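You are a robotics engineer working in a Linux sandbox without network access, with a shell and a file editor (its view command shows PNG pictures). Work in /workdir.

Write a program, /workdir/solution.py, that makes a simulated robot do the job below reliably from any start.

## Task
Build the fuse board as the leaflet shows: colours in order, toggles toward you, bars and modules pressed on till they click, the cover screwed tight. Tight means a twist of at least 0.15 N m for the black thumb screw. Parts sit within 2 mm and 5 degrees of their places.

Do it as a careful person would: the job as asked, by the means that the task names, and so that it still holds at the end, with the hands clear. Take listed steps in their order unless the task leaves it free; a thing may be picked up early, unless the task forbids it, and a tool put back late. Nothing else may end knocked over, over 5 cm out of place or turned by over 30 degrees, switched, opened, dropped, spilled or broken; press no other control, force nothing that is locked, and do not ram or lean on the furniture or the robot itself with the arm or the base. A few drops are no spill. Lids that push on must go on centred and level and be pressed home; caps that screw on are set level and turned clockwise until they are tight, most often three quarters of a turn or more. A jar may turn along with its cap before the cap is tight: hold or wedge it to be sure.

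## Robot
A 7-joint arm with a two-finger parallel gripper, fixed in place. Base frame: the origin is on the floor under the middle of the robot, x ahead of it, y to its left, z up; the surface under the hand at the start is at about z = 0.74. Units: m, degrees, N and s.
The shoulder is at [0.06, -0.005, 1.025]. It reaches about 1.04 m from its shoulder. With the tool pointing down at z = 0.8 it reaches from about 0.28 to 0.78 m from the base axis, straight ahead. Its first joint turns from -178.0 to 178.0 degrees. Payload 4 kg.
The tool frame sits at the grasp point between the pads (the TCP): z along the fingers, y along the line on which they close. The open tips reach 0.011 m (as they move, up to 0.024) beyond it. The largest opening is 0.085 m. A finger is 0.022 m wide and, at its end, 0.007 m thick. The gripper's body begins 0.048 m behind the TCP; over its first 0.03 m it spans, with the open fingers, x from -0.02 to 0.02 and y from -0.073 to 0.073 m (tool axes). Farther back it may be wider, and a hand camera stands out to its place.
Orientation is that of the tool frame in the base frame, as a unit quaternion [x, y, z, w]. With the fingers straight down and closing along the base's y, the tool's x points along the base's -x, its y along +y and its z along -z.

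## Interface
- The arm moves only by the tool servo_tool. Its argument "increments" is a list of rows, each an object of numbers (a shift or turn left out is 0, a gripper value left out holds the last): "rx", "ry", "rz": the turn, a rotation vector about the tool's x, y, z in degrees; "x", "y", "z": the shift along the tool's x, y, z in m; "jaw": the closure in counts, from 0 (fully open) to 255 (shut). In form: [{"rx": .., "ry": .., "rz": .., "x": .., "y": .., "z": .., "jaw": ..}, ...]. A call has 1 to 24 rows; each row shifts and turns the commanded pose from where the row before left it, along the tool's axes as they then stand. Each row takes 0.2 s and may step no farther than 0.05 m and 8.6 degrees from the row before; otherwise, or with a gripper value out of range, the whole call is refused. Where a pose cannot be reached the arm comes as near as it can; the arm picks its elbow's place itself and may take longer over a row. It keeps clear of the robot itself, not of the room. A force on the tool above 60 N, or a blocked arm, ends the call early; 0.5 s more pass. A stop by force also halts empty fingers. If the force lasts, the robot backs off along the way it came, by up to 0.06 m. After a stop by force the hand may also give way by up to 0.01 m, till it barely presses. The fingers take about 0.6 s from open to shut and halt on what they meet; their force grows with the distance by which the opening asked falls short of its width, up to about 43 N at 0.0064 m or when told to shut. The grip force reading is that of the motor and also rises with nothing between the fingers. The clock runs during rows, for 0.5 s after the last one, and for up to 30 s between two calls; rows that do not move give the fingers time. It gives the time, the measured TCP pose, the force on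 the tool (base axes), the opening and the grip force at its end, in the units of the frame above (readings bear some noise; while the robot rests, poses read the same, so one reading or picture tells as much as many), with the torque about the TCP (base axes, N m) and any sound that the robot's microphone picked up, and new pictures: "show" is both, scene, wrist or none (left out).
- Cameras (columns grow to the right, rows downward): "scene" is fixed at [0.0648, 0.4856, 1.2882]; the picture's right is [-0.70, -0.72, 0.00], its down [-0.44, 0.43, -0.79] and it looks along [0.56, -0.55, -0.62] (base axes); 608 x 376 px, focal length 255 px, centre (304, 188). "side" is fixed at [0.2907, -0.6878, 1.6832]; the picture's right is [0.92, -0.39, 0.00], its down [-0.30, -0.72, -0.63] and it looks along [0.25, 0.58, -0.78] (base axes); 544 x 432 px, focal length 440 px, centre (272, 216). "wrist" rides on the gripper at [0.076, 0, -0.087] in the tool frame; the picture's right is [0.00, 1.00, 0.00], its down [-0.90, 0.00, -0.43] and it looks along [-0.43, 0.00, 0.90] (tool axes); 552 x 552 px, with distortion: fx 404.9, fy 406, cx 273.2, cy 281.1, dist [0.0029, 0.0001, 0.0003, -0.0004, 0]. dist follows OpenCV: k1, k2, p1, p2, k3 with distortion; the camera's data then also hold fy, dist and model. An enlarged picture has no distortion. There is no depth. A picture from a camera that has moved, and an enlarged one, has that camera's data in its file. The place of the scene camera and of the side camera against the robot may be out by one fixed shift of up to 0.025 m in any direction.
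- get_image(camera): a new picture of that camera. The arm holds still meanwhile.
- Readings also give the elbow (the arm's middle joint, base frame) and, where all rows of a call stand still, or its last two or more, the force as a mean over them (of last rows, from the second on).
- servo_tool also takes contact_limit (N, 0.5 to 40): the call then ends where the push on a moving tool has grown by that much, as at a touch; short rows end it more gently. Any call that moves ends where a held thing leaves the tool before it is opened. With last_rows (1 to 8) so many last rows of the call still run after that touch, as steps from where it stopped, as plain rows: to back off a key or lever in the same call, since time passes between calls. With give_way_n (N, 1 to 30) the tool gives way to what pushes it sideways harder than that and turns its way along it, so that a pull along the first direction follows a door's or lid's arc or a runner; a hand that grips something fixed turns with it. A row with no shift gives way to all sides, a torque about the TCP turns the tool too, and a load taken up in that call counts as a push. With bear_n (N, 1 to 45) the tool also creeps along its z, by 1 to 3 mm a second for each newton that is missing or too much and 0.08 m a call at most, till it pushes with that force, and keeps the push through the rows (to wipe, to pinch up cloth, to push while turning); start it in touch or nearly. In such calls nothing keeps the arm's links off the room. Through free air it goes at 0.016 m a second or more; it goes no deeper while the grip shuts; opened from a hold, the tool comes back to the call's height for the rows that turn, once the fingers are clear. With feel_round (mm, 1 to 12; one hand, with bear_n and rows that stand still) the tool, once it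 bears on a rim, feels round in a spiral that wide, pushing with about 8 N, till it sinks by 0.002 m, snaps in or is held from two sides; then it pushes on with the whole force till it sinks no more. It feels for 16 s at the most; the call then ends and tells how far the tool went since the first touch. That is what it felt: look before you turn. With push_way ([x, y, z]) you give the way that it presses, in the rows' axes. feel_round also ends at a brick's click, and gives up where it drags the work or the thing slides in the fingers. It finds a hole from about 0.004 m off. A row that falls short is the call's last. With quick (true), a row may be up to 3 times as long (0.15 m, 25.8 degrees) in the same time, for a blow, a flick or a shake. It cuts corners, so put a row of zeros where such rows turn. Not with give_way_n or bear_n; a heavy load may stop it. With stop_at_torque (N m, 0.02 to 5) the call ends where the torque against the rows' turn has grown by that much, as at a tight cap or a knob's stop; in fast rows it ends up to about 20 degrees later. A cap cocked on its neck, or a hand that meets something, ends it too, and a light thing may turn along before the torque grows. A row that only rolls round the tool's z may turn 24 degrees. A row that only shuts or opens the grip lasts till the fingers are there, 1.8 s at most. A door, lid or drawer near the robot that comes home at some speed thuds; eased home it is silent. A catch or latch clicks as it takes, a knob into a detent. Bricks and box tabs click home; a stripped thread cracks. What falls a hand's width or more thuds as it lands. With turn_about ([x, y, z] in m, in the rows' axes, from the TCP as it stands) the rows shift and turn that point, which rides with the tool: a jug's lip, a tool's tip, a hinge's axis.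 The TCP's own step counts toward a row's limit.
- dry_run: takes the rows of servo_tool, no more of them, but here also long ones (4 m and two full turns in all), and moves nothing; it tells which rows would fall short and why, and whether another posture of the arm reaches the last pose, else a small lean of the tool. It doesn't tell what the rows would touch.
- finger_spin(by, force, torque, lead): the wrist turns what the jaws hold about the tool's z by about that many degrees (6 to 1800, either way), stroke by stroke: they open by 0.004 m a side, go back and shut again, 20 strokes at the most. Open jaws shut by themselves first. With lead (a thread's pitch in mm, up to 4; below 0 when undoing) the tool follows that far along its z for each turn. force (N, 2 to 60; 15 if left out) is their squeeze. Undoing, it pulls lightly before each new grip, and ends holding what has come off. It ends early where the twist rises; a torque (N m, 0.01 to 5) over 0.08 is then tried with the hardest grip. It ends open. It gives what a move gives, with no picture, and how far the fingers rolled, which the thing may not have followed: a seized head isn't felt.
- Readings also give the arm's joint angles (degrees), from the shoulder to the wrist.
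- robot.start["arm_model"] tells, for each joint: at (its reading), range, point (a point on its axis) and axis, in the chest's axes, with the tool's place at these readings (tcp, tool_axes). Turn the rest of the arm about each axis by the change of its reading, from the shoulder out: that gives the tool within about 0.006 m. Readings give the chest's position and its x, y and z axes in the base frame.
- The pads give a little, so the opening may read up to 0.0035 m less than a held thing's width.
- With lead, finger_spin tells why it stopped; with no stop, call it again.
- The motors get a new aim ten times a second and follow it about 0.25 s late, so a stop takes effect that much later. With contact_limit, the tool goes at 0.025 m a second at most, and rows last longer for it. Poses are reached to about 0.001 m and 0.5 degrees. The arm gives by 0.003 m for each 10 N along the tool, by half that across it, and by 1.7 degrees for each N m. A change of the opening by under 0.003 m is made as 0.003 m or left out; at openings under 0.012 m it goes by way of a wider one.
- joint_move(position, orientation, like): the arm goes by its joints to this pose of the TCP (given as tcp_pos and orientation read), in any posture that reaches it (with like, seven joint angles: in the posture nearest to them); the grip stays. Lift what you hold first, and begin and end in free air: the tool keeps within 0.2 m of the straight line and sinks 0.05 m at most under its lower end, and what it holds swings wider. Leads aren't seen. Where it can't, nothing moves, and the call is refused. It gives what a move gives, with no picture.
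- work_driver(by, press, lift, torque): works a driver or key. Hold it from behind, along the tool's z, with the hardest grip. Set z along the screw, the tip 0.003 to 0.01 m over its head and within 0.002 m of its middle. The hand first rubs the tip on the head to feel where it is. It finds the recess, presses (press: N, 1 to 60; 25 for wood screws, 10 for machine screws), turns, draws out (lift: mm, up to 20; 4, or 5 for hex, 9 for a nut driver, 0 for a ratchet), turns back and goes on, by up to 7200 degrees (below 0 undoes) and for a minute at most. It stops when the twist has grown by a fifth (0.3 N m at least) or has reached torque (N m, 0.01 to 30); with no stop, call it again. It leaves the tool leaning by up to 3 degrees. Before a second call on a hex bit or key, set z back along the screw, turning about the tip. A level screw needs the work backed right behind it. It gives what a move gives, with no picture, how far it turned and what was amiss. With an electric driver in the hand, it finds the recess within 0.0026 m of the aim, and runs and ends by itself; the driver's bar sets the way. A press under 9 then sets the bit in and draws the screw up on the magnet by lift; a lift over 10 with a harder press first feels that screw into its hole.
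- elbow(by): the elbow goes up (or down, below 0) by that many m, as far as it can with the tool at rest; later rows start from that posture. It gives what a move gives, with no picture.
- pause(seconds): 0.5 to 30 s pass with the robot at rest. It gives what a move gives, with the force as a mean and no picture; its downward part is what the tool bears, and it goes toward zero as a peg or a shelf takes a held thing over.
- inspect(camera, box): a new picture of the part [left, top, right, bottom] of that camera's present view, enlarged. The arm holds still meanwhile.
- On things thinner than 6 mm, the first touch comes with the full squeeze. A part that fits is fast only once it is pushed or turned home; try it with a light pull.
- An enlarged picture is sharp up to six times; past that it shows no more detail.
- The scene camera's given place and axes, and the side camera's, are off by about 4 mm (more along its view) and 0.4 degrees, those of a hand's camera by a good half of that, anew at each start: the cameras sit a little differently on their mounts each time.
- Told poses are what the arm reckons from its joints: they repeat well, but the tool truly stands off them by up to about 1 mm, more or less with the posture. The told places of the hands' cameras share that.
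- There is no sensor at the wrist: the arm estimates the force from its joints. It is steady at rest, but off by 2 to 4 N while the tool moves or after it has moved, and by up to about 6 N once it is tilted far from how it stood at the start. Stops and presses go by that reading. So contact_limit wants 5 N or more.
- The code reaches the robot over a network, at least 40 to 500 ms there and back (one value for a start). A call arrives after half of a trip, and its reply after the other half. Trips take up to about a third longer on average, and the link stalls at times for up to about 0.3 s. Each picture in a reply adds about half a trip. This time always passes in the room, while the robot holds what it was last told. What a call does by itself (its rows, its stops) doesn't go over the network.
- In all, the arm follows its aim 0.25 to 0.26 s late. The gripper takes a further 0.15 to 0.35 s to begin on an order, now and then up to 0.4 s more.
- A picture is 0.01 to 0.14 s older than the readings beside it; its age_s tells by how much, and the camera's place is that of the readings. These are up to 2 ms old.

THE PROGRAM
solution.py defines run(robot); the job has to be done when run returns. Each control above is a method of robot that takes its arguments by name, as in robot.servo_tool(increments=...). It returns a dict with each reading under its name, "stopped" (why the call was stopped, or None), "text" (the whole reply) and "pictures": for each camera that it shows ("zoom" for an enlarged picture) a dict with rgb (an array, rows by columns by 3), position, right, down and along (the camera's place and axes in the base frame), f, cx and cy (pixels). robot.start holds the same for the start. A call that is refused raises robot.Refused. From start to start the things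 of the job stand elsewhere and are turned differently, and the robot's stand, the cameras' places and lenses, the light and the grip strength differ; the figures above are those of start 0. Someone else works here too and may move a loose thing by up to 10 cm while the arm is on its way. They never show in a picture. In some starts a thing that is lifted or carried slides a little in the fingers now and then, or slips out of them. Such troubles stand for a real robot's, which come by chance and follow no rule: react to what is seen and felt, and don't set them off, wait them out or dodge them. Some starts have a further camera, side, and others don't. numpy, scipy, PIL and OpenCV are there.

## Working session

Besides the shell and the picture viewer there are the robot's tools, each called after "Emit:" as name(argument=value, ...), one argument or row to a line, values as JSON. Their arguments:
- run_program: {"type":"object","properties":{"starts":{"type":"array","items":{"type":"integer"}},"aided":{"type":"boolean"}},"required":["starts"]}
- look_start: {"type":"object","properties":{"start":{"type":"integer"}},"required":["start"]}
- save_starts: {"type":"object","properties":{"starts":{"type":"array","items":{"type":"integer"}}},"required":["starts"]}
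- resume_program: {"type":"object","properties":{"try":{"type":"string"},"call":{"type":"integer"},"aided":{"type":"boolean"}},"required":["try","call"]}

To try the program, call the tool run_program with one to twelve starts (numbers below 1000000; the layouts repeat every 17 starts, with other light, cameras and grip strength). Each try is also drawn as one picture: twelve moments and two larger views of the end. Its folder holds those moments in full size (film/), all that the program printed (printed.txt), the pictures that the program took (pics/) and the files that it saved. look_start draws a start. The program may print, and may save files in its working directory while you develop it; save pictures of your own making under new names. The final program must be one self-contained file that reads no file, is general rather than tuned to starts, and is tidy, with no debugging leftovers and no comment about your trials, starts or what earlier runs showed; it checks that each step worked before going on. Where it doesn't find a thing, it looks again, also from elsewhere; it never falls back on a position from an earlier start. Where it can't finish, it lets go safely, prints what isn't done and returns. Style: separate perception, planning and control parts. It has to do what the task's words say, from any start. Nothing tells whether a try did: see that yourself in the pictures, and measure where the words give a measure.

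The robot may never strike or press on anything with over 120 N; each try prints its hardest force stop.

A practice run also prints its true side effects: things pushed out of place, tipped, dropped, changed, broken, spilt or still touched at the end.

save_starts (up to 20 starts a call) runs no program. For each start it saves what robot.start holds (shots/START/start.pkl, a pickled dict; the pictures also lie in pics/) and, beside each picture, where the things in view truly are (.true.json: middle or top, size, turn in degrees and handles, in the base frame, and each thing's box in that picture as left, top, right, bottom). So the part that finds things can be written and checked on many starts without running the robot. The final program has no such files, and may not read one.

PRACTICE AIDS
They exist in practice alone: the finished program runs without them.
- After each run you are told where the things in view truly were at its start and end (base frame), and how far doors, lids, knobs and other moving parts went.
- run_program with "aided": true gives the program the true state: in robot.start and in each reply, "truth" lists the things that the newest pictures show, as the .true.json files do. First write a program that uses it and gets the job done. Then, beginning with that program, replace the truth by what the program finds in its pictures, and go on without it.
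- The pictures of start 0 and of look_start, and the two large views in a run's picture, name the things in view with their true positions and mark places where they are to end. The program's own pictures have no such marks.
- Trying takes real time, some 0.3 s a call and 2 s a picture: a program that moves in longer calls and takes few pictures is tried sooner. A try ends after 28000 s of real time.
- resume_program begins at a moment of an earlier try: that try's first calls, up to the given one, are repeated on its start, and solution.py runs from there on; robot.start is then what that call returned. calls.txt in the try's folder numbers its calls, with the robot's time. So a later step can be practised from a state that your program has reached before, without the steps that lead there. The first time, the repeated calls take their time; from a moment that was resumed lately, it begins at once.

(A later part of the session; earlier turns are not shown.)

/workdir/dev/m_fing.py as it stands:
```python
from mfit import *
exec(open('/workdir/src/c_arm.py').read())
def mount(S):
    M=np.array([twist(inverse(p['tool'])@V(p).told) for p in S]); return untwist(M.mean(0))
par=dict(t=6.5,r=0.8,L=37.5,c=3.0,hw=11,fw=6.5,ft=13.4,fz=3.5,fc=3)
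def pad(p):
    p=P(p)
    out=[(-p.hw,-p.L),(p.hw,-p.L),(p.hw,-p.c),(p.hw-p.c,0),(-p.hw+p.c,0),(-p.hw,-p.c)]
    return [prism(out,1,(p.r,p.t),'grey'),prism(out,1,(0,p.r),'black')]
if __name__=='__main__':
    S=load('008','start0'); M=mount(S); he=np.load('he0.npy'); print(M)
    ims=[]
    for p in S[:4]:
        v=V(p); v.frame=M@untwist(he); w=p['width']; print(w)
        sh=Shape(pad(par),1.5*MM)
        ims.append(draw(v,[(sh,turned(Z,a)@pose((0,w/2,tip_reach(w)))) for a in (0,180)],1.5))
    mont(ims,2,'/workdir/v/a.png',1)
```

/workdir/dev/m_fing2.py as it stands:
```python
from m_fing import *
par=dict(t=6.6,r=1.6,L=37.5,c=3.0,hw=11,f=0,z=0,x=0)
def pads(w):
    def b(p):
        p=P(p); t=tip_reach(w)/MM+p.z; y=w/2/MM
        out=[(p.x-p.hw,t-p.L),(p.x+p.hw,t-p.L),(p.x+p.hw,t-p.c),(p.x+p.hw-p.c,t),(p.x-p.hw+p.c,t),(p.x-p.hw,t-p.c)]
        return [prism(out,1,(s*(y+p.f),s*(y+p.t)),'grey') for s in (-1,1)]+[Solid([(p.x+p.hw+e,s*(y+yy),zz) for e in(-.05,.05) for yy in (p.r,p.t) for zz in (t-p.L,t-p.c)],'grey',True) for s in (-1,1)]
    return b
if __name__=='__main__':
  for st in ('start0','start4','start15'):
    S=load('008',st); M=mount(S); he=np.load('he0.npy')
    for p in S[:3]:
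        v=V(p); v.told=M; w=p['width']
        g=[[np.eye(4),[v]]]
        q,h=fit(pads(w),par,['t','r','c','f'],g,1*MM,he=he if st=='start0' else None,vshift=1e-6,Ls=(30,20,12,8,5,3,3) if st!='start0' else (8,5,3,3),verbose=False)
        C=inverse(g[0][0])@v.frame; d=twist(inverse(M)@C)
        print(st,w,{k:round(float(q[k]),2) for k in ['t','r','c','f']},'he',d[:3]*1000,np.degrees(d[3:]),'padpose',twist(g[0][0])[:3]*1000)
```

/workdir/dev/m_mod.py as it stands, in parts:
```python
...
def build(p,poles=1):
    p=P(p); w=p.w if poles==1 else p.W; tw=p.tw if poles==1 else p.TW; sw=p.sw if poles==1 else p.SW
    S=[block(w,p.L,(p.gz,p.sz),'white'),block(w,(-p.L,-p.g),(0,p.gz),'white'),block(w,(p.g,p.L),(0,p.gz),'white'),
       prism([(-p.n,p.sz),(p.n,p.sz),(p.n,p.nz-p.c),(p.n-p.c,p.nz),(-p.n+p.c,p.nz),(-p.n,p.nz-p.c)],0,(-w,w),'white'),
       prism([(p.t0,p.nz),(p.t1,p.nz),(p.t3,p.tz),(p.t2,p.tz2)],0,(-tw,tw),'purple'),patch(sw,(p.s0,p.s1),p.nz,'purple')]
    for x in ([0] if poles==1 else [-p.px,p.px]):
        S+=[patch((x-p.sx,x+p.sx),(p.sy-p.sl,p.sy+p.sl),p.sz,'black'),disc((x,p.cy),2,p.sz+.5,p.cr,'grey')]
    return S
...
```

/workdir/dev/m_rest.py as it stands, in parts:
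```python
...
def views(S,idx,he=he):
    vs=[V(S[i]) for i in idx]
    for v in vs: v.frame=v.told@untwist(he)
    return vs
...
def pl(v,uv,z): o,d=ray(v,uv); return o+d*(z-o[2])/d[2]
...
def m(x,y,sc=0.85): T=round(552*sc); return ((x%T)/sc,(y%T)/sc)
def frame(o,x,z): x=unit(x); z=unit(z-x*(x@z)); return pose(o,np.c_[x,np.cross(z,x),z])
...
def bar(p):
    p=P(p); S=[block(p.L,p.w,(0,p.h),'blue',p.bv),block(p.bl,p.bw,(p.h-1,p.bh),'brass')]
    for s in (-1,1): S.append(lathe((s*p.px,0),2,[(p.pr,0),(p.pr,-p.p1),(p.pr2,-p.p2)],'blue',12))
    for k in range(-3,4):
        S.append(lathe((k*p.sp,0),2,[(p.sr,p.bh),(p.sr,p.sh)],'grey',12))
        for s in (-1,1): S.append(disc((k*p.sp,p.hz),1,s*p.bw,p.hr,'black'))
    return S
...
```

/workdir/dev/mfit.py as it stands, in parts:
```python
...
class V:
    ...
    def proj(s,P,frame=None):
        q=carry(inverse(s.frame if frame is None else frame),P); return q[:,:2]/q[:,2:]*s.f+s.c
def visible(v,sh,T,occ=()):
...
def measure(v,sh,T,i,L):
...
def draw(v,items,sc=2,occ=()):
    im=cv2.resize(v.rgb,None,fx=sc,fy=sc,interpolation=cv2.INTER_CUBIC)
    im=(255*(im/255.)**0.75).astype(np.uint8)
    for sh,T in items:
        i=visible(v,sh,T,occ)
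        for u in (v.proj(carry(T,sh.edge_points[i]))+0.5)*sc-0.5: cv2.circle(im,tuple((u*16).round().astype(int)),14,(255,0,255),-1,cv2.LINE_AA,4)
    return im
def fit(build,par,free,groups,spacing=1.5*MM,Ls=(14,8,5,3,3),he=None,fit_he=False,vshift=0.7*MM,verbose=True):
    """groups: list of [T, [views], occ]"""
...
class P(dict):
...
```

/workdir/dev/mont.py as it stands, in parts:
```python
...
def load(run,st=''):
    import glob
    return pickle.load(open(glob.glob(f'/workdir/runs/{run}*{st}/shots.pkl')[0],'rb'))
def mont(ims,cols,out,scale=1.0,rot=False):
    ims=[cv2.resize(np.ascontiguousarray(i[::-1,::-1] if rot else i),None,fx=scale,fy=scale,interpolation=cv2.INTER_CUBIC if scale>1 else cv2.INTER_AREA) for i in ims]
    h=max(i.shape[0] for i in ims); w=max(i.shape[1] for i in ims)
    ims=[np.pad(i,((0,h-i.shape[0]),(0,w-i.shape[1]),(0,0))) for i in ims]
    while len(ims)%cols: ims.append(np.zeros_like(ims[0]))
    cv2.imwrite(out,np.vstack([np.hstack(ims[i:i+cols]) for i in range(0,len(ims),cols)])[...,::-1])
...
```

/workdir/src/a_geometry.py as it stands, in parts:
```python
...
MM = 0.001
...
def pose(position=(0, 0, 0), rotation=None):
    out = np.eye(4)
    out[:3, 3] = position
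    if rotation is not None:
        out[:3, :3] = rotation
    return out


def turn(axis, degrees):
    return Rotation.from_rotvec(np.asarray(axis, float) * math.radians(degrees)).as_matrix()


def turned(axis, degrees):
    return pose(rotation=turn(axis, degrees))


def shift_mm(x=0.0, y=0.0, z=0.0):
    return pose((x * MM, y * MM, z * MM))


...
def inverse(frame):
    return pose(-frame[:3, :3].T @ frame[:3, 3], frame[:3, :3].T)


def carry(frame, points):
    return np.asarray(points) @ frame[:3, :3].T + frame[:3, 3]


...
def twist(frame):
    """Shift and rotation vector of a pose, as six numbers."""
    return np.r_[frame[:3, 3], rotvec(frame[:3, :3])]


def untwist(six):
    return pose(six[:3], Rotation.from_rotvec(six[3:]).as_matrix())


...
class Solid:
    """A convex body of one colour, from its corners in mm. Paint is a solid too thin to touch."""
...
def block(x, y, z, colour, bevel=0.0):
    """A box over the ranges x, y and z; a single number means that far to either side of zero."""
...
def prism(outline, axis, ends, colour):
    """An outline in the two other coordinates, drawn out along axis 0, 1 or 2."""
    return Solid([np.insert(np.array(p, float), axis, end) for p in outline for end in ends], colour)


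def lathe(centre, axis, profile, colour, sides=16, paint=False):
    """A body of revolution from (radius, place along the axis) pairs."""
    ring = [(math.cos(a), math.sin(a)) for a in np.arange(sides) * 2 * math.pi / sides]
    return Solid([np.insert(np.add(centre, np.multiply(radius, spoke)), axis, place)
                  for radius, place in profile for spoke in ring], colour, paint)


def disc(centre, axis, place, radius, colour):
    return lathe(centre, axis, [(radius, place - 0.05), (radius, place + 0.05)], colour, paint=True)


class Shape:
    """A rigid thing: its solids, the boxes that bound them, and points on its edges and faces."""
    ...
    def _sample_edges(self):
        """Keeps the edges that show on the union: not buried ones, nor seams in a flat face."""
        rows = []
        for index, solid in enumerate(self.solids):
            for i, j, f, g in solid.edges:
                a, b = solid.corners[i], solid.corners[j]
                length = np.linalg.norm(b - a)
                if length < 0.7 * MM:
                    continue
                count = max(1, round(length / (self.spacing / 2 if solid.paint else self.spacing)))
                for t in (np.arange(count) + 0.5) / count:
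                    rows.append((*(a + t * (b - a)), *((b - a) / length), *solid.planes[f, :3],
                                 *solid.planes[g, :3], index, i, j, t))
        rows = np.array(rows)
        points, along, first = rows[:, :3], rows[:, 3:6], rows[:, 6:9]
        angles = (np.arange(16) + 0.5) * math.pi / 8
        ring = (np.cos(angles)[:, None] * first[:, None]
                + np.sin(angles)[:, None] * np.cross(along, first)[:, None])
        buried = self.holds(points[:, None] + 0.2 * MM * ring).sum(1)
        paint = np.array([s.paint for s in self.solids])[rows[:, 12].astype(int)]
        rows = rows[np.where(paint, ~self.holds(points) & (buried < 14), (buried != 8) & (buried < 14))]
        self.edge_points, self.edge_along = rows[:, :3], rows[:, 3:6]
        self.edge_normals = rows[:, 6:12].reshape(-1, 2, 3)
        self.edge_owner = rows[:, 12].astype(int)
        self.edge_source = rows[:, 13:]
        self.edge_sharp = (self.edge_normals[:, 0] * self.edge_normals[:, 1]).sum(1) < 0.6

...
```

View /workdir/v/a.png

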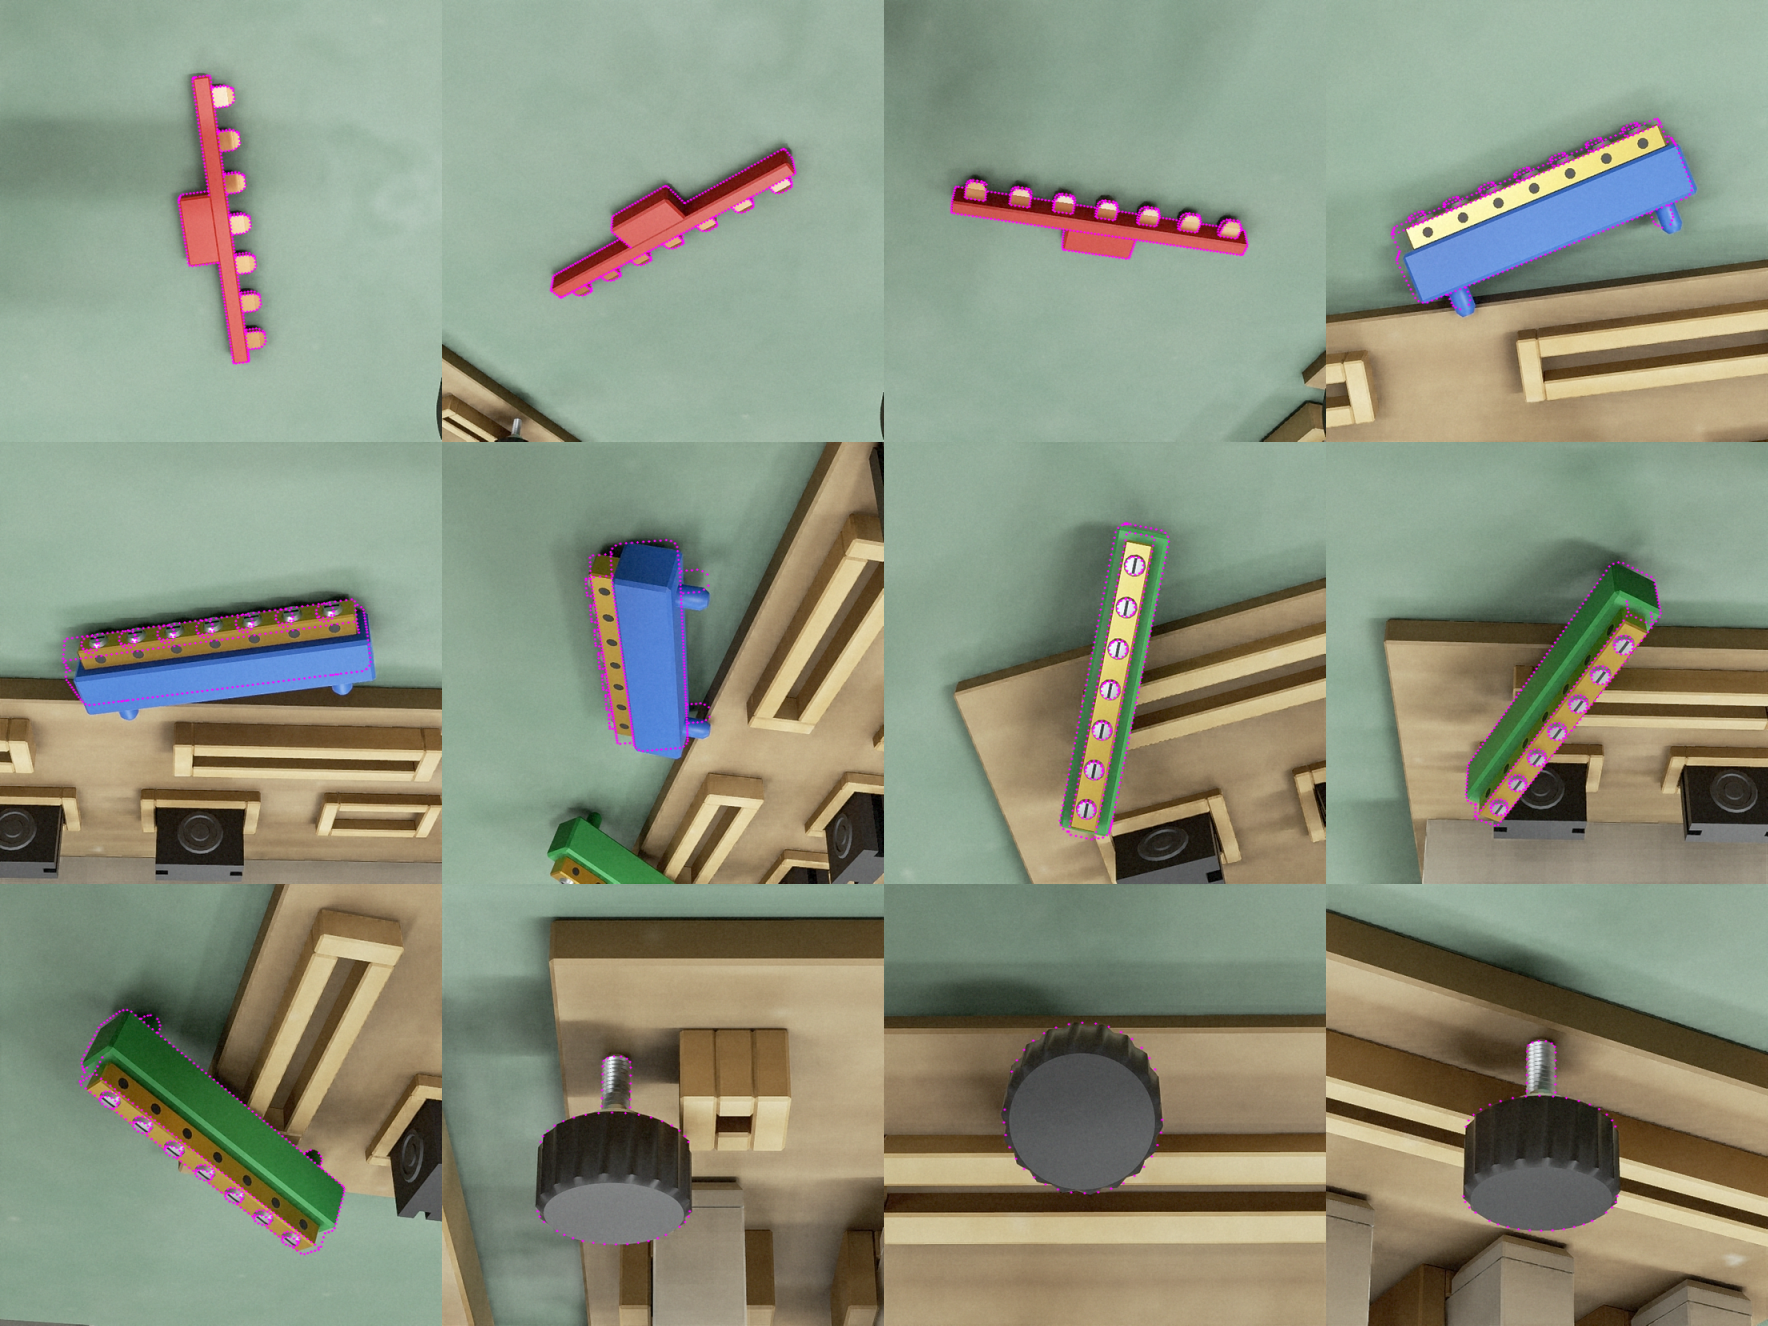

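```bash
cd /workdir/dev && sed -i 's/).sum(1) < 0.6$/).sum(1) < 0.75/' ../src/a_geometry.py && cat > m_rest2.py <<'EOF'
from m_rest import *
from m_fing2 import pads,mount
import m_mod
def fing_he(p,M):
    v=V(p); v.told=M; g=[[np.eye(4),[v]]]
    par=dict(t=6.75,r=1.65,L=37.5,c=3.35,hw=11,f=0.1,z=0.66,x=-0.5)
    fit(pads(p['width']),par,[],g,1*MM,vshift=1e-6,Ls=(30,20,12,8,5,3,3),verbose=False)
    return twist(inverse(M)@shift_mm(y=-0.27)@inverse(g[0][0])@v.frame)
def score(sh,T,vs):
    s=n=0
    for v in vs:
        i=visible(v,sh,T)
        if len(i): q,nn,w=measure(v,sh,T,i,2); s+=(w*np.exp(-0.5*(((q-v.proj(carry(T,sh.edge_points[i])))*nn).sum(1)/1.0)**2)).sum(); n+=len(i)
    return s/max(n,1)
def quick(sh,T,vs,Ls=(20,12,8,5,3)):
    for L in Ls:
        A=[];B=[];W=[]
        for v in vs:
            i=visible(v,sh,T)
            if not len(i): continue
            q,n,w=measure(v,sh,T,i,L); Pp=sh.edge_points[i]; f=lambda T:((v.proj(carry(T,Pp))-q)*n).sum(1)
            r=f(T); A.append(np.array([(f(T@untwist(e*1e-4))-r)/1e-4 for e in np.eye(6)]).T); B.append(r); W.append(w)
        A,B,W=np.vstack(A),np.concatenate(B),np.concatenate(W); x=np.zeros(6)
        for it in range(8):
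            w=W/(1+((B+A@x)/(L/3))**2)**2; x=-np.linalg.solve(A.T@(A*w[:,None])+np.diag([1e5]*3+[1e2]*3),A.T@(w*B))
        T=T@untwist(x)
    return T
def best(sh,Ts,vs,n=20,sp=0.002,sa=0.1,Ls=(20,12,8,5,3)):
    rng=np.random.default_rng(0); R=[]
    for T in Ts:
        for k in range(n):
            Q=quick(sh,T@pose(sh.middle)@untwist(rng.normal(size=6)*np.r_[[sp]*3,[sa]*3]*(k>0))@pose(-sh.middle),vs,Ls); R.append((score(sh,Q,vs),Q))
    R.sort(key=lambda r:-r[0]); print('scores',[round(r[0],2) for r in R[:6]]); return R[0][1]
def entry(p):
    p=P(p); S=[block(p.cx,p.g,(p.cz,p.h),'black')]
    for s in (-1,1):
        S.append(prism([(s*p.g,p.h),(s*p.w,p.h),(s*p.w,0),(s*p.g2,0),(s*p.g,p.lz)],0,(-p.L,p.L),'black'))
        S+=[lathe((0,p.rz),1,[(r,s*(p.w+.1)),(r,s*p.w)],'black',16,True) for r in (p.r1,p.r2)]
    return S
def blank(p):
    p=P(p); S=[block(p.w,p.L,(p.gz,p.sz),'grey'),prism([(-p.n,p.sz),(p.n,p.sz),(p.n,p.nz-p.c),(p.n-p.c,p.nz),(-p.n+p.c,p.nz),(-p.n,p.nz-p.c)],0,(-p.w,p.w),'grey')]
    for s in (-1,1): S.append(Solid([(sx*a,s*y,z) for sx in (-1,1) for a,ys,z in ((p.w,(p.g,p.L),p.gz),(p.w,(p.g,p.L),p.fz),(p.fw,(p.g2,p.L2),0)) for y in ys],'grey'))
    return S
def mod2(p):
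    S=m_mod.build(p,2); p=P(p)
    S[1:3]=[Solid([(sx*a,s*y,z) for sx in (-1,1) for a,ys,z in ((p.W,(p.g,p.L),p.gz),(p.W,(p.g,p.L),p.fz),(p.fw,(p.g2,p.L2),0)) for y in ys],'grey') for s in (-1,1)]
    return S
def flips(c,yaw=None):
    return [pose(c,R) for R in Rotation.create_group('O').as_matrix()]
if __name__=='__main__':
    S=load('005'); ims=[]
    vs=views(S,[20,21,22]); a,b,t=[pl(vs[0],m(*q),0.756) for q in ((1039,790),(1332,672),(1160,660))]
    par=dict(L=43.5,w=7,h=15,bv=0.8,bl=40,bw=3.6,bh=22.3,px=32,pr=2.9,p1=5.6,pr2=1.5,p2=8,sp=11,sr=2.6,sh=24,hz=18.5,hr=1.6)
    sh=Shape(bar(par),1.5*MM)
    g=[[best(sh,[frame((a+b)/2-Z*0.007,a-b,t-a)],vs),vs]]
    v2=views(S,[23,24,25]); g.append([best(sh,[pose((.54025,-.471,.7558),Rotation.from_euler('ZYX',(148.5,15.6,-8),degrees=True).as_matrix())],v2),v2])
    par,_=fit(bar,par,list(par),g,1*MM,he=he,vshift=0.3*MM,Ls=(6,5,5,3,3)); ims+=[draw(v,[(Shape(bar(par),1.5*MM),gg[0])],1) for gg in g for v in gg[1][:2]]
    S4=load('008','start4'); h4=fing_he(S4[1],mount(S4)); print(h4*1000)
    par=dict(w=8.8,L=27,gz=5,sz=42,n=22.5,nz=70,c=1.8,g=17.7,fz=3,fw=7,g2=20,L2=25)
    sh=Shape(blank(par),1.5*MM); vs=views(S4,[8,9,10],h4)
    T=best(sh,[pose((0.702,0.105,0.758),turn(Z,a)@turn(Y,90))@shift_mm(z=-35) for a in (-93,87)],vs,8); g=[[T,vs]]
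    par,_=fit(blank,par,list(par),g,1*MM,he=h4,vshift=0.3*MM,Ls=(8,8,5,5,3,3)); ims+=[draw(v,[(Shape(blank(par),1.5*MM),T)],1) for v in vs[:2]]
    par={**m_mod.par,**{'L': 41, 'sz': 42, 'n': 22.5, 'nz': 70, 'c': 1.7, 'g': 17.7, 'gz': 5, 't0': -17, 't1': -3, 't2': -15.5, 't3': -11, 'tz': 78, 'tz2': 77, 's0': 12.5, 's1': 20, 'sy': -32.85, 'sl': 2.3, 'sx': 4.5, 'cy': 32.56, 'cr': 3.1,'W':17.8,'TW':15.6,'SW':16.8,'fz':3,'fw':16,'g2':20,'L2':39}}
    sh=Shape(mod2(par),1.5*MM); vs=views(S4,[4,5,6,7],h4); v2=views(S4,[15,16,17],h4)
    T=best(sh,[pose((0.794,0.347,0.763),turn(Z,a)@turn(Y,94)@turn(Z,b))@shift_mm(z=-39) for a in (0,) for b in (0,180)],vs,8)
    g=[[T,vs],[quick(sh,pose((0.718,0.274,0.75),turn(Z,-90)),v2),v2]]
    par,_=fit(mod2,par,'W TW SW g gz fz fw g2 L2 px c cy sy sx L'.split(),g,1*MM,he=h4,vshift=0.3*MM,Ls=(8,8,5,5,3,3)); ims+=[draw(v,[(Shape(mod2(par),1.5*MM),gg[0])],1) for gg,v in ((g[0],vs[2]),(g[1],v2[0]))]
    S15=load('008','start15'); h15=fing_he(S15[1],mount(S15)); print(h15*1000)
    par=dict(cx=10.8,g=1.9,cz=4,h=26,w=7,g2=3.5,lz=3,L=15,rz=15,r1=7,r2=4.5); sh=Shape(entry(par),1*MM); g=[]
    for idx,c,yaw,tl in (([4,5,6],(0.492,-0.177,0.758),-111,25),([11,12,13,14],(0.528,-0.501,0.747),37,90)):
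        vs=views(S15,idx,h15); Ts=[pose(c,turn(Z,yaw)@(turn(X,s*tl) if tl==90 else turn(Y,s*tl))@turn(Y,f))@shift_mm(z=-13) for s in (-1,1) for f in (0,180)]
        g.append([best(sh,Ts,vs,5,0.001,0.05,(30,20,12,8,5,3)),vs])
    par,_=fit(entry,par,list(par),g,.5*MM,he=h15,vshift=0.3*MM,Ls=(8,8,8,5,5,3,3)); ims+=[draw(v,[(Shape(entry(par),1*MM),gg[0])],1) for gg in g for v in gg[1][:2]]
    mont(ims,4,'/workdir/v/a.png',0.75)
EOF
time python m_rest2.py
```

```text
scores [np.float64(0.41), np.float64(0.41), np.float64(0.41), np.float64(0.4), np.float64(0.39), np.float64(0.38)]
scores [np.float64(0.4), np.float64(0.4), np.float64(0.39), np.float64(0.39), np.float64(0.34), np.float64(0.31)]
med res 0.1 n 4188 he [ 2.22 -2.47  3.03] [-0.01  0.03  0.05] vs [0.08 0.11 0.08]
{'L': 42.06, 'w': 7.05, 'h': 15.11, 'bv': 1.04, 'bl': 38.54, 'bw': 3.67, 'bh': 21.63, 'px': 32.01, 'pr': 2.96, 'p1': 6.27, 'pr2': 1.67, 'p2': 7.96, 'sp': 11.0, 'sr': 2.36, 'sh': 23.25, 'hz': 18.5, 'hr': 1.6}
 pose [ 527.26 -338.19  750.49] [-77.65  -0.05 104.38]
 pose [ 540.08 -470.92  756.59] [148.48  15.55  -8.35]
[ 0.46  0.77  4.81  1.84  1.2  -1.96]
scores [np.float64(0.15), np.float64(0.14), np.float64(0.14), np.float64(0.13), np.float64(0.13), np.float64(0.12)]
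med res 0.36 n 1169 he [0.46 0.77 4.81] [ 0.11  0.07 -0.11] vs [0.02 0.01 0.01]
{'w': 9.74, 'L': 26.49, 'gz': 6.69, 'sz': 42.92, 'n': 22.41, 'nz': 69.33, 'c': 1.67, 'g': 18.22, 'fz': 2.77, 'fw': 6.53, 'g2': 19.86, 'L2': 25.27}
 pose [694.31  71.4  755.17] [79.13 84.49 -0.86]
scores [np.float64(0.1), np.float64(0.1), np.float64(0.1), np.float64(0.09), np.float64(0.09), np.float64(0.09)]
med res 0.23 n 6108 he [0.46 0.77 4.81] [ 0.11  0.07 -0.11] vs [0.13 0.09 0.14]
{'W': 17.88, 'TW': 15.59, 'SW': 16.8, 'g': 17.96, 'gz': 6.06, 'fz': 2.94, 'fw': 16.76, 'g2': 20.21, 'L2': 39.97, 'px': 9.02, 'c': 2.48, 'cy': 32.66, 'sy': -32.99, 'sx': 4.45, 'L': 41.05}
 pose [755.53 337.39 767.6 ] [ -48.2   -71.16 -120.93]
 pose [717.93 272.96 748.8 ] [-89.97   0.07  -0.13]
[ 0.17 -0.35  1.51  4.21 -7.77  2.04]
scores [np.float64(0.33), np.float64(0.32), np.float64(0.25), np.float64(0.25), np.float64(0.23), np.float64(0.23)]
scores [np.float64(0.29), np.float64(0.29), np.float64(0.29), np.float64(0.28), np.float64(0.28), np.float64(0.25)]
med res 0.17 n 7203 he [ 0.17 -0.35  1.51] [ 0.24 -0.45  0.12] vs [0.37 0.13 0.19]
{'cx': 10.64, 'g': 1.86, 'cz': 3.02, 'h': 25.6, 'w': 6.99, 'g2': 3.62, 'lz': 3.07, 'L': 14.99, 'rz': 14.84, 'r1': 6.83, 'r2': 4.5}
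 pose [ 488.78 -182.1   746.06] [-111.29  -24.71   -0.05]
 pose [ 518.57 -490.95  746.42] [-142.81   -0.01  -90.07]
real	0m10.398s
user	0m13.320s
sys	0m0.100s
```

View /workdir/v/a.png

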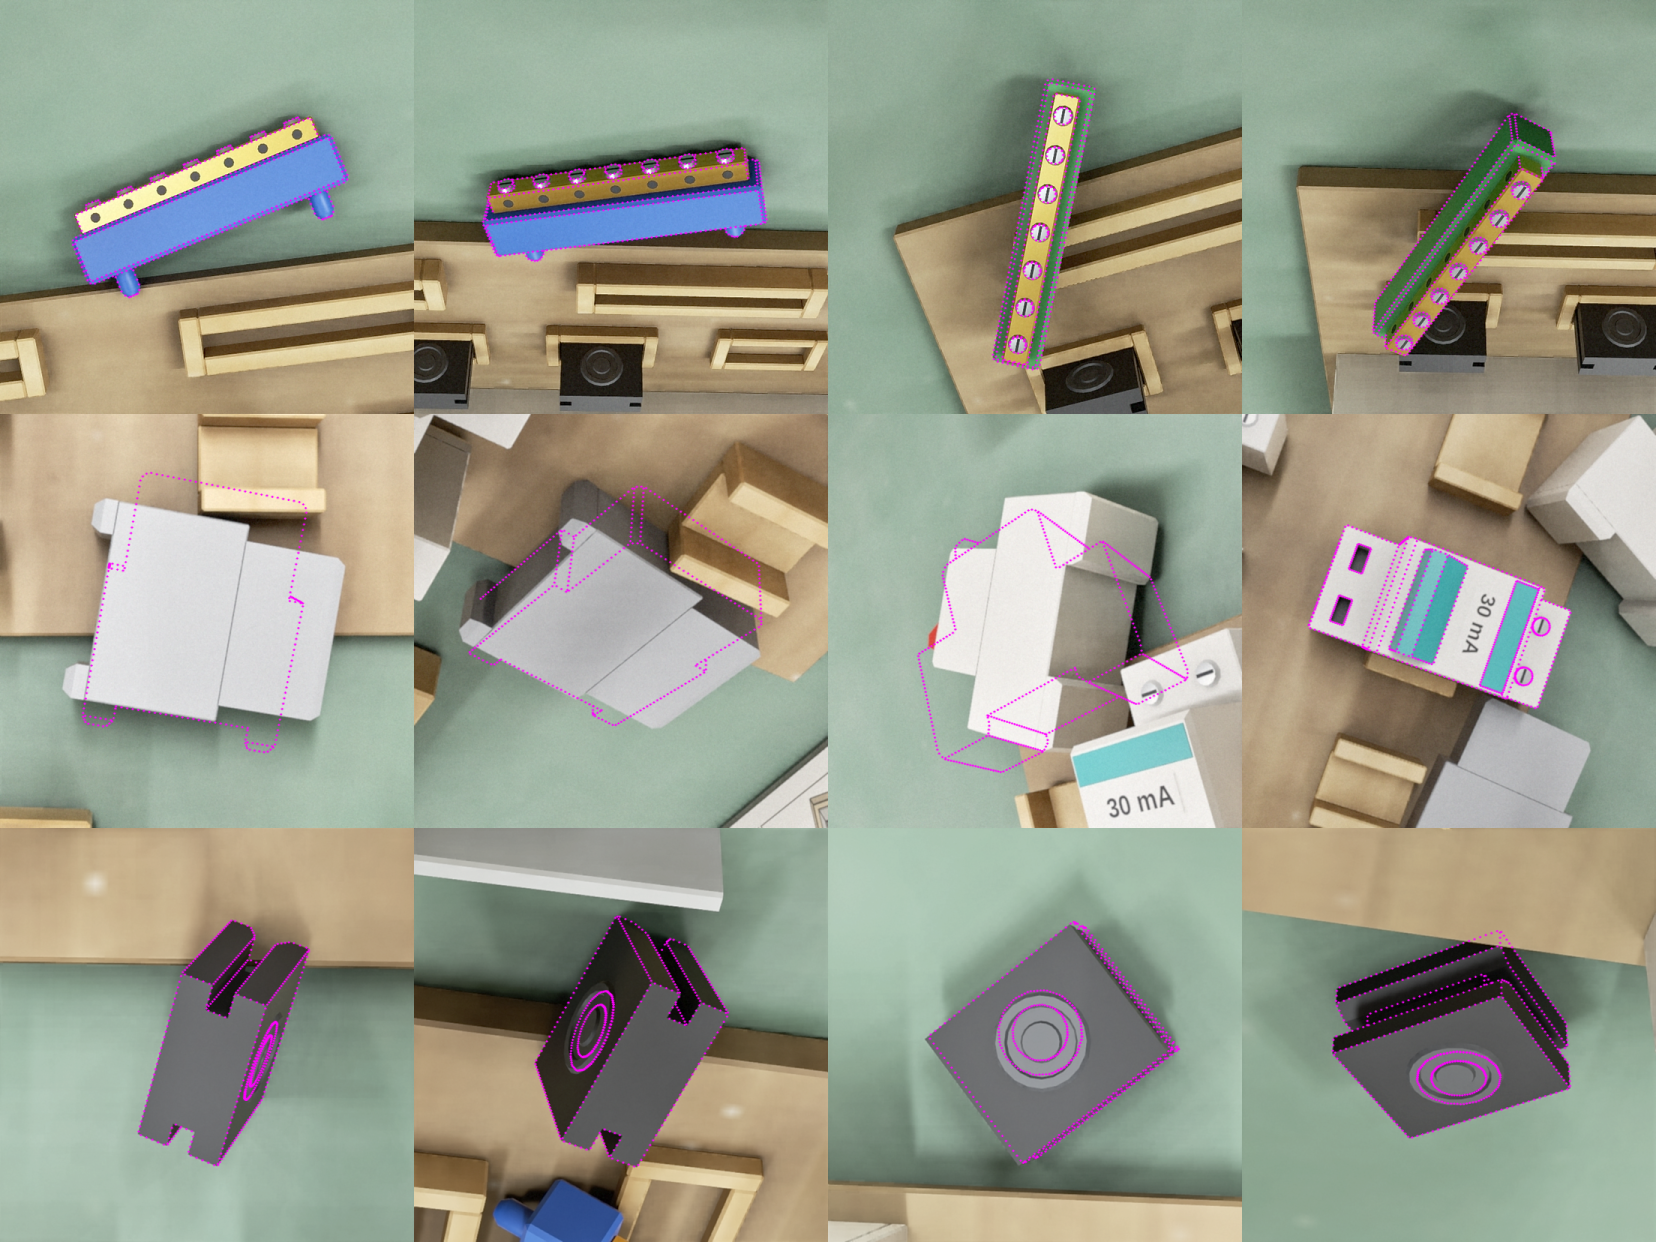

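```bash
cd /workdir/dev && cat > m_rest3.py <<'EOF'
from m_rest2 import *
ims=[]
S4=load('008','start4'); h4=fing_he(S4[1],mount(S4))
par=dict(w=8.8,L=27,gz=6,sz=42,n=22.5,nz=70,c=1.8,g=17.9,fz=3,fw=7,g2=20,L2=25.5)
sh=Shape(blank(par),1.5*MM); vs=views(S4,[8,9,10],h4)
T=best(sh,[pose((0.702,0.105,0.758),turn(Z,a)@turn(Y,90))@shift_mm(z=-35) for a in (-3,177)],vs,8); g=[[T,vs]]
par,_=fit(blank,par,list(par),g,1*MM,he=h4,vshift=0.3*MM,Ls=(8,8,5,5,3,3)); ims+=[draw(v,[(Shape(blank(par),1.5*MM),g[0][0])],1) for v in vs[1:2]]
par={**m_mod.par,**{'L': 41, 'sz': 42, 'n': 22.5, 'nz': 70, 'c': 1.7, 'g': 17.9, 'gz': 6, 't0': -17, 't1': -3, 't2': -15.5, 't3': -11, 'tz': 78, 'tz2': 77, 's0': 12.5, 's1': 20, 'sy': -32.85, 'sl': 2.3, 'sx': 4.5, 'cy': 32.56, 'cr': 3.1,'W':17.8,'TW':15.6,'SW':16.8,'fz':3,'fw':16,'g2':20,'L2':39}}
sh=Shape(mod2(par),1.5*MM); vs=views(S4,[4,5,6,7],h4)
T=best(sh,[pose((0.794,0.347,0.763),turn(Z,a)@turn(Y,94)@turn(Z,b))@shift_mm(z=-39) for a in (90,-90) for b in (0,180)],vs,8)
g=[[T,vs]]
par,_=fit(mod2,par,'W g gz fz fw g2 L2 c L'.split(),g,1*MM,he=h4,vshift=0.3*MM,Ls=(8,8,5,5,3,3)); ims+=[draw(vs[2],[(Shape(mod2(par),1.5*MM),g[0][0])],1)]
S15=load('008','start15'); h15=fing_he(S15[1],mount(S15))
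def entry(p):
    p=P(p); S=[block(p.cx,p.g,(p.cz,p.h),'black')]
    for s in (-1,1):
        S.append(prism([(s*p.g,p.h),(s*p.w,p.h),(s*p.w,0),(s*p.g2,0),(s*p.g,p.lz)],0,(-p.L,p.L),'black'))
        S+=[disc((0,p.rz),1,s*(p.w+p.ry),r,'black') for r in (p.r1,p.r2,p.r3)]
    return S
par=dict(cx=10.6,g=1.86,cz=3,h=26,w=7,g2=3.6,lz=3,L=15,rz=11.6,r1=7.3,r2=5.3,r3=3.2,ry=0.2); sh=Shape(entry(par),1*MM); g=[]
for idx,p,e in (([4,5,6],(488.78,-182.1,746.06),(-111.29,-24.71,0)),([11,12,13,14],(518.57,-490.95,746.42),(-142.8,0,-90))):
    g.append([pose(np.array(p)*MM,Rotation.from_euler('ZYX',e,degrees=True).as_matrix()),views(S15,idx,h15)])
par,_=fit(entry,par,list(par),g,.5*MM,he=h15,vshift=0.3*MM,Ls=(8,8,8,5,5,3,3)); ims+=[draw(v,[(Shape(entry(par),1*MM),g[1][0])],1) for v in g[1][1][1:3]]
S=load('008','start0'); ims+=[S[i]['rgb'] for i in (17,19,21,22,23,27,28,29)]
mont(ims,4,'/workdir/v/a.png',0.85)
EOF
python m_rest3.py
```

```text
scores [np.float64(0.52), np.float64(0.52), np.float64(0.52), np.float64(0.52), np.float64(0.52), np.float64(0.14)]
med res 0.18 n 1169 he [0.46 0.77 4.81] [ 0.11  0.07 -0.11] vs [0.11 0.26 0.12]
{'w': 8.54, 'L': 27.06, 'gz': 6.06, 'sz': 42.04, 'n': 22.7, 'nz': 70.11, 'c': 2.36, 'g': 17.9, 'fz': 2.43, 'fw': 7.68, 'g2': 19.69, 'L2': 25.27}
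 pose [667.99 109.67 756.88] [-20.41  89.87 -10.54]
scores [np.float64(0.17), np.float64(0.17), np.float64(0.11), np.float64(0.09), np.float64(0.09), np.float64(0.09)]
med res 0.72 n 3211 he [0.46 0.77 4.81] [ 0.11  0.07 -0.11] vs [0.07 0.03 0.05]
{'W': 17.73, 'g': 16.28, 'gz': 4.32, 'fz': 5.93, 'fw': 15.78, 'g2': 18.89, 'L2': 38.97, 'c': 2.41, 'L': 41.25}
 pose [782.39 311.93 761.29] [146.54  81.98  75.47]
med res 0.19 n 8351 he [ 0.17 -0.35  1.51] [ 0.24 -0.45  0.12] vs [0.38 0.12 0.16]
{'cx': 10.64, 'g': 1.86, 'cz': 3.02, 'h': 25.6, 'w': 6.99, 'g2': 3.62, 'lz': 3.07, 'L': 14.99, 'rz': 12.04, 'r1': 6.71, 'r2': 6.0, 'r3': 4.13, 'ry': 0.41}
 pose [ 488.79 -182.09  746.04] [-111.29  -24.7    -0.05]
 pose [ 518.65 -490.9   746.41] [-142.81   -0.01  -90.07]
```

View /workdir/v/a.png

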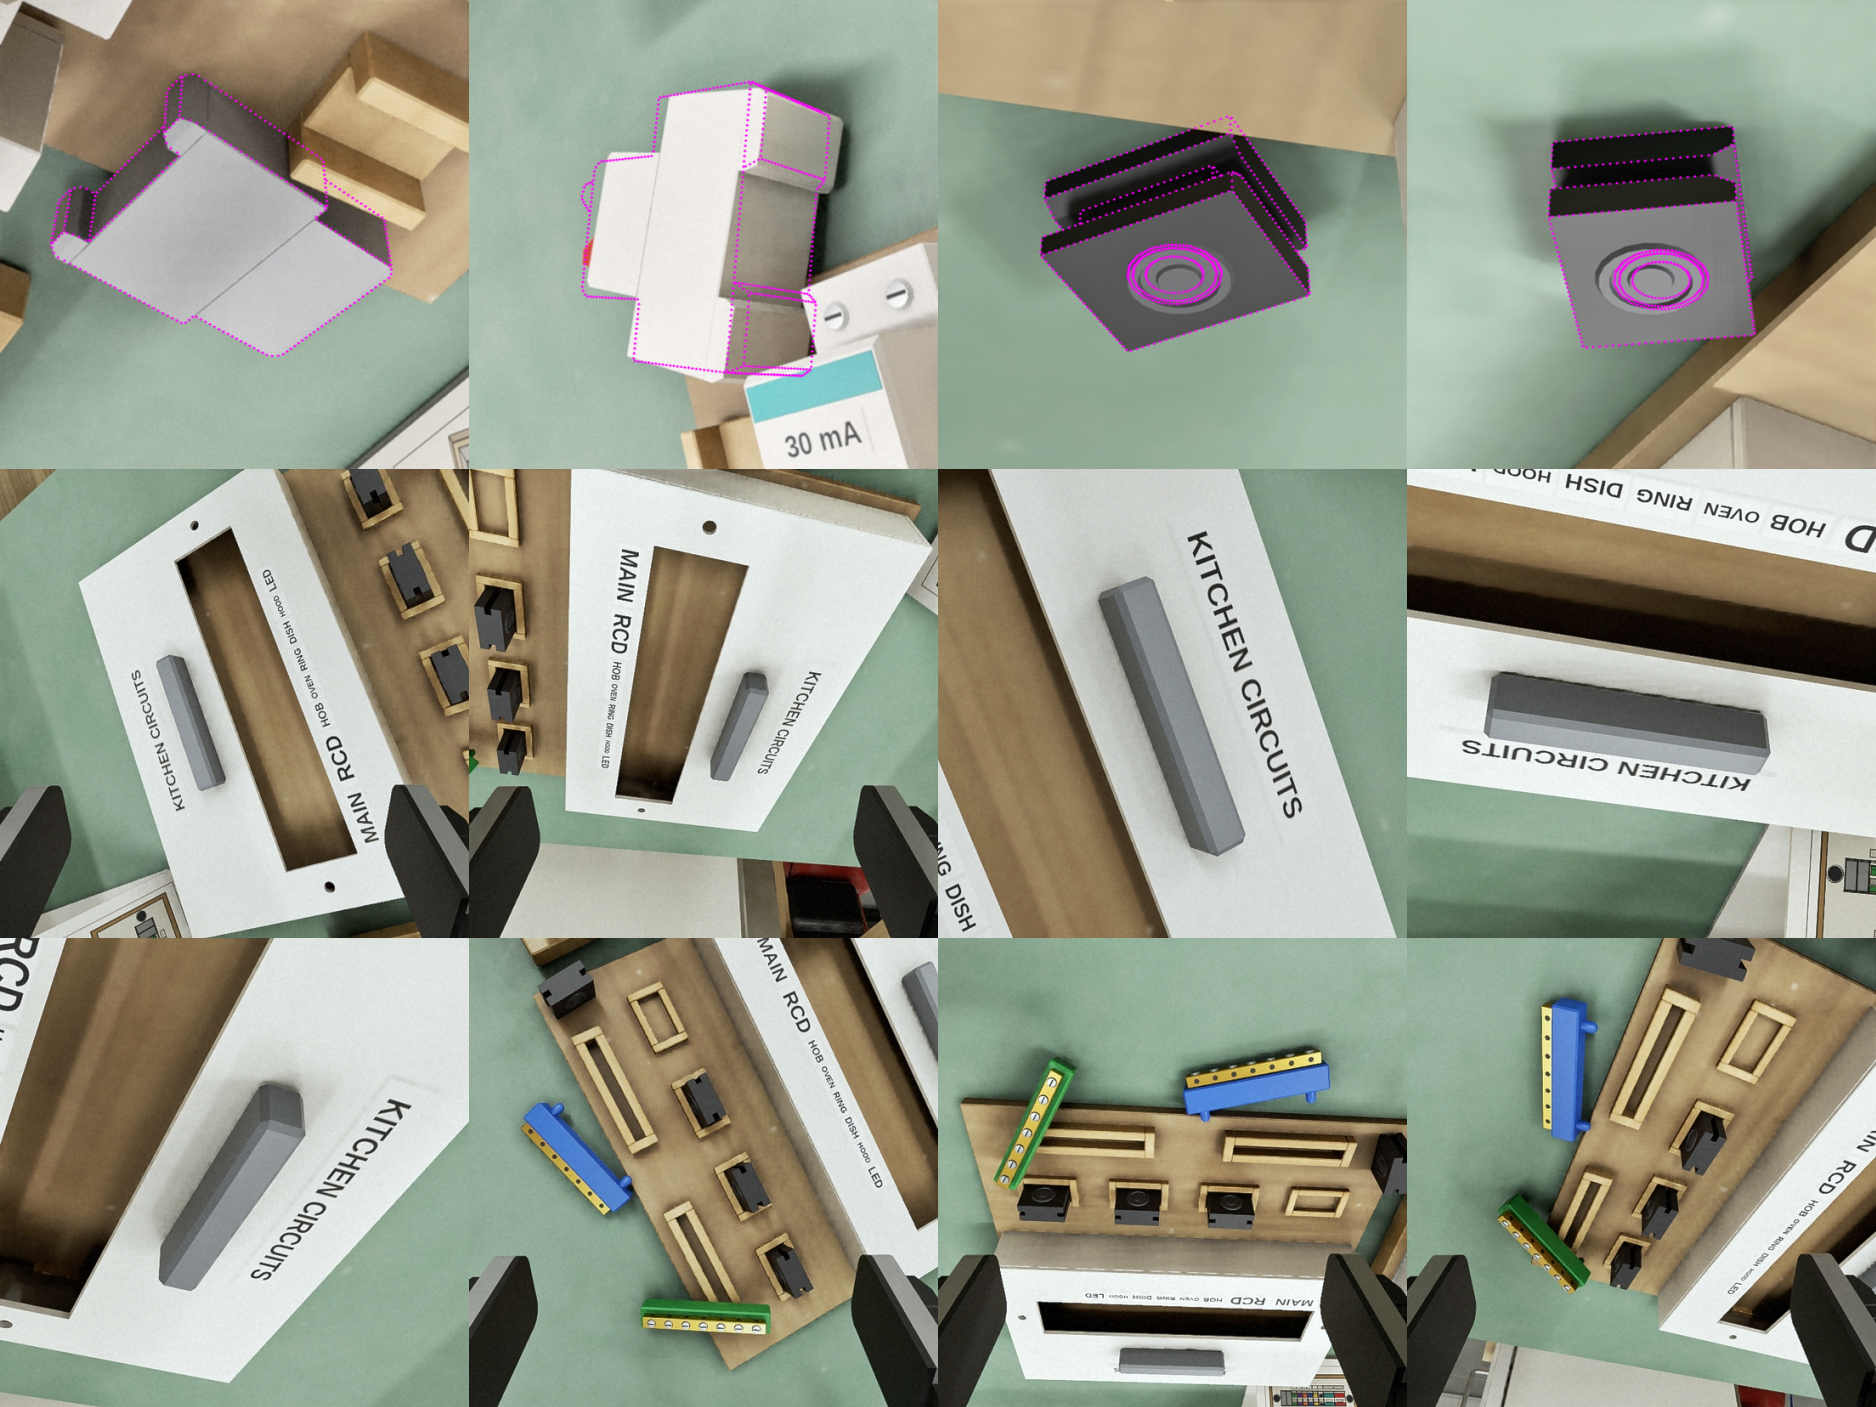

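```bash
cd /workdir/dev && cat > m_rect.py <<'EOF'
from m_rest2 import *
def rect(v,T,xr,yr,res,grid=None,g=0.7):
    xs=np.arange(xr[0],xr[1],res); ys=np.arange(yr[1],yr[0],-res); Pp=np.stack([*np.meshgrid(xs,ys),np.zeros((len(ys),len(xs)))],-1)*MM
    uv=v.proj(carry(T,Pp.reshape(-1,3))).reshape(len(ys),len(xs),2).astype(np.float32)
    im=(255*(cv2.remap(v.rgb,uv[...,0],uv[...,1],cv2.INTER_CUBIC)/255.)**g).astype(np.uint8)
    if grid:
        for x in np.arange(np.ceil(xr[0]/grid)*grid,xr[1],grid):
            c=int((x-xr[0])/res); im[::6,c]=(255,0,255); cv2.putText(im,str(int(x)),(c+2,10),0,0.35,(255,0,0))
        for y in np.arange(np.ceil(yr[0]/grid)*grid,yr[1],grid):
            r=min(int((yr[1]-y)/res),len(ys)-1); im[r,::6]=(255,0,255); cv2.putText(im,str(int(y)),(2,r-2),0,0.35,(255,0,0))
    return im
if __name__=='__main__':
    S15=load('008','start15'); h15=fing_he(S15[1],mount(S15))
    T=pose(np.array((518.57,-490.95,746.42))*MM,Rotation.from_euler('ZYX',(-142.8,0,-90),degrees=True).as_matrix())
    F=T@shift_mm(y=-7)@turned(X,90)
    ims=[rect(v,F,(-20,20),(-6,32),0.125,5,0.5) for v in views(S15,[11,12,13,14],h15)]
    T=pose(np.array((488.78,-182.1,746.06))*MM,Rotation.from_euler('ZYX',(-111.29,-24.7,0),degrees=True).as_matrix())
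    ims+=[rect(v,T@turned(Z,a)@shift_mm(y=-7)@turned(X,90),(-20,20),(-6,32),0.125,5,0.5) for v,a in zip(views(S15,[5,6],h15),(180,0))]
    mont(ims,6,'/workdir/v/a.png',1)
    S=load('008','start0'); a=views(S,[24,27,17])
    A=rect(a[0],pose((0.654,0.2425,0.754),turn(Z,-90)),(-170,170),(-130,160),0.45,20)
    S4=load('0','start21'); h=fing_he({**S4[12]},mount(S4[1:])); b=views(S4,[7,1,2],h)
    B=rect(a[1],pose((0.606,-0.379,0.754),turn(Z,-93)),(-170,170),(-90,200),0.45,20)
    mont([A,B],2,'/workdir/v/b.png',1)
EOF
python m_rect.py
```

```text
(no output)
```

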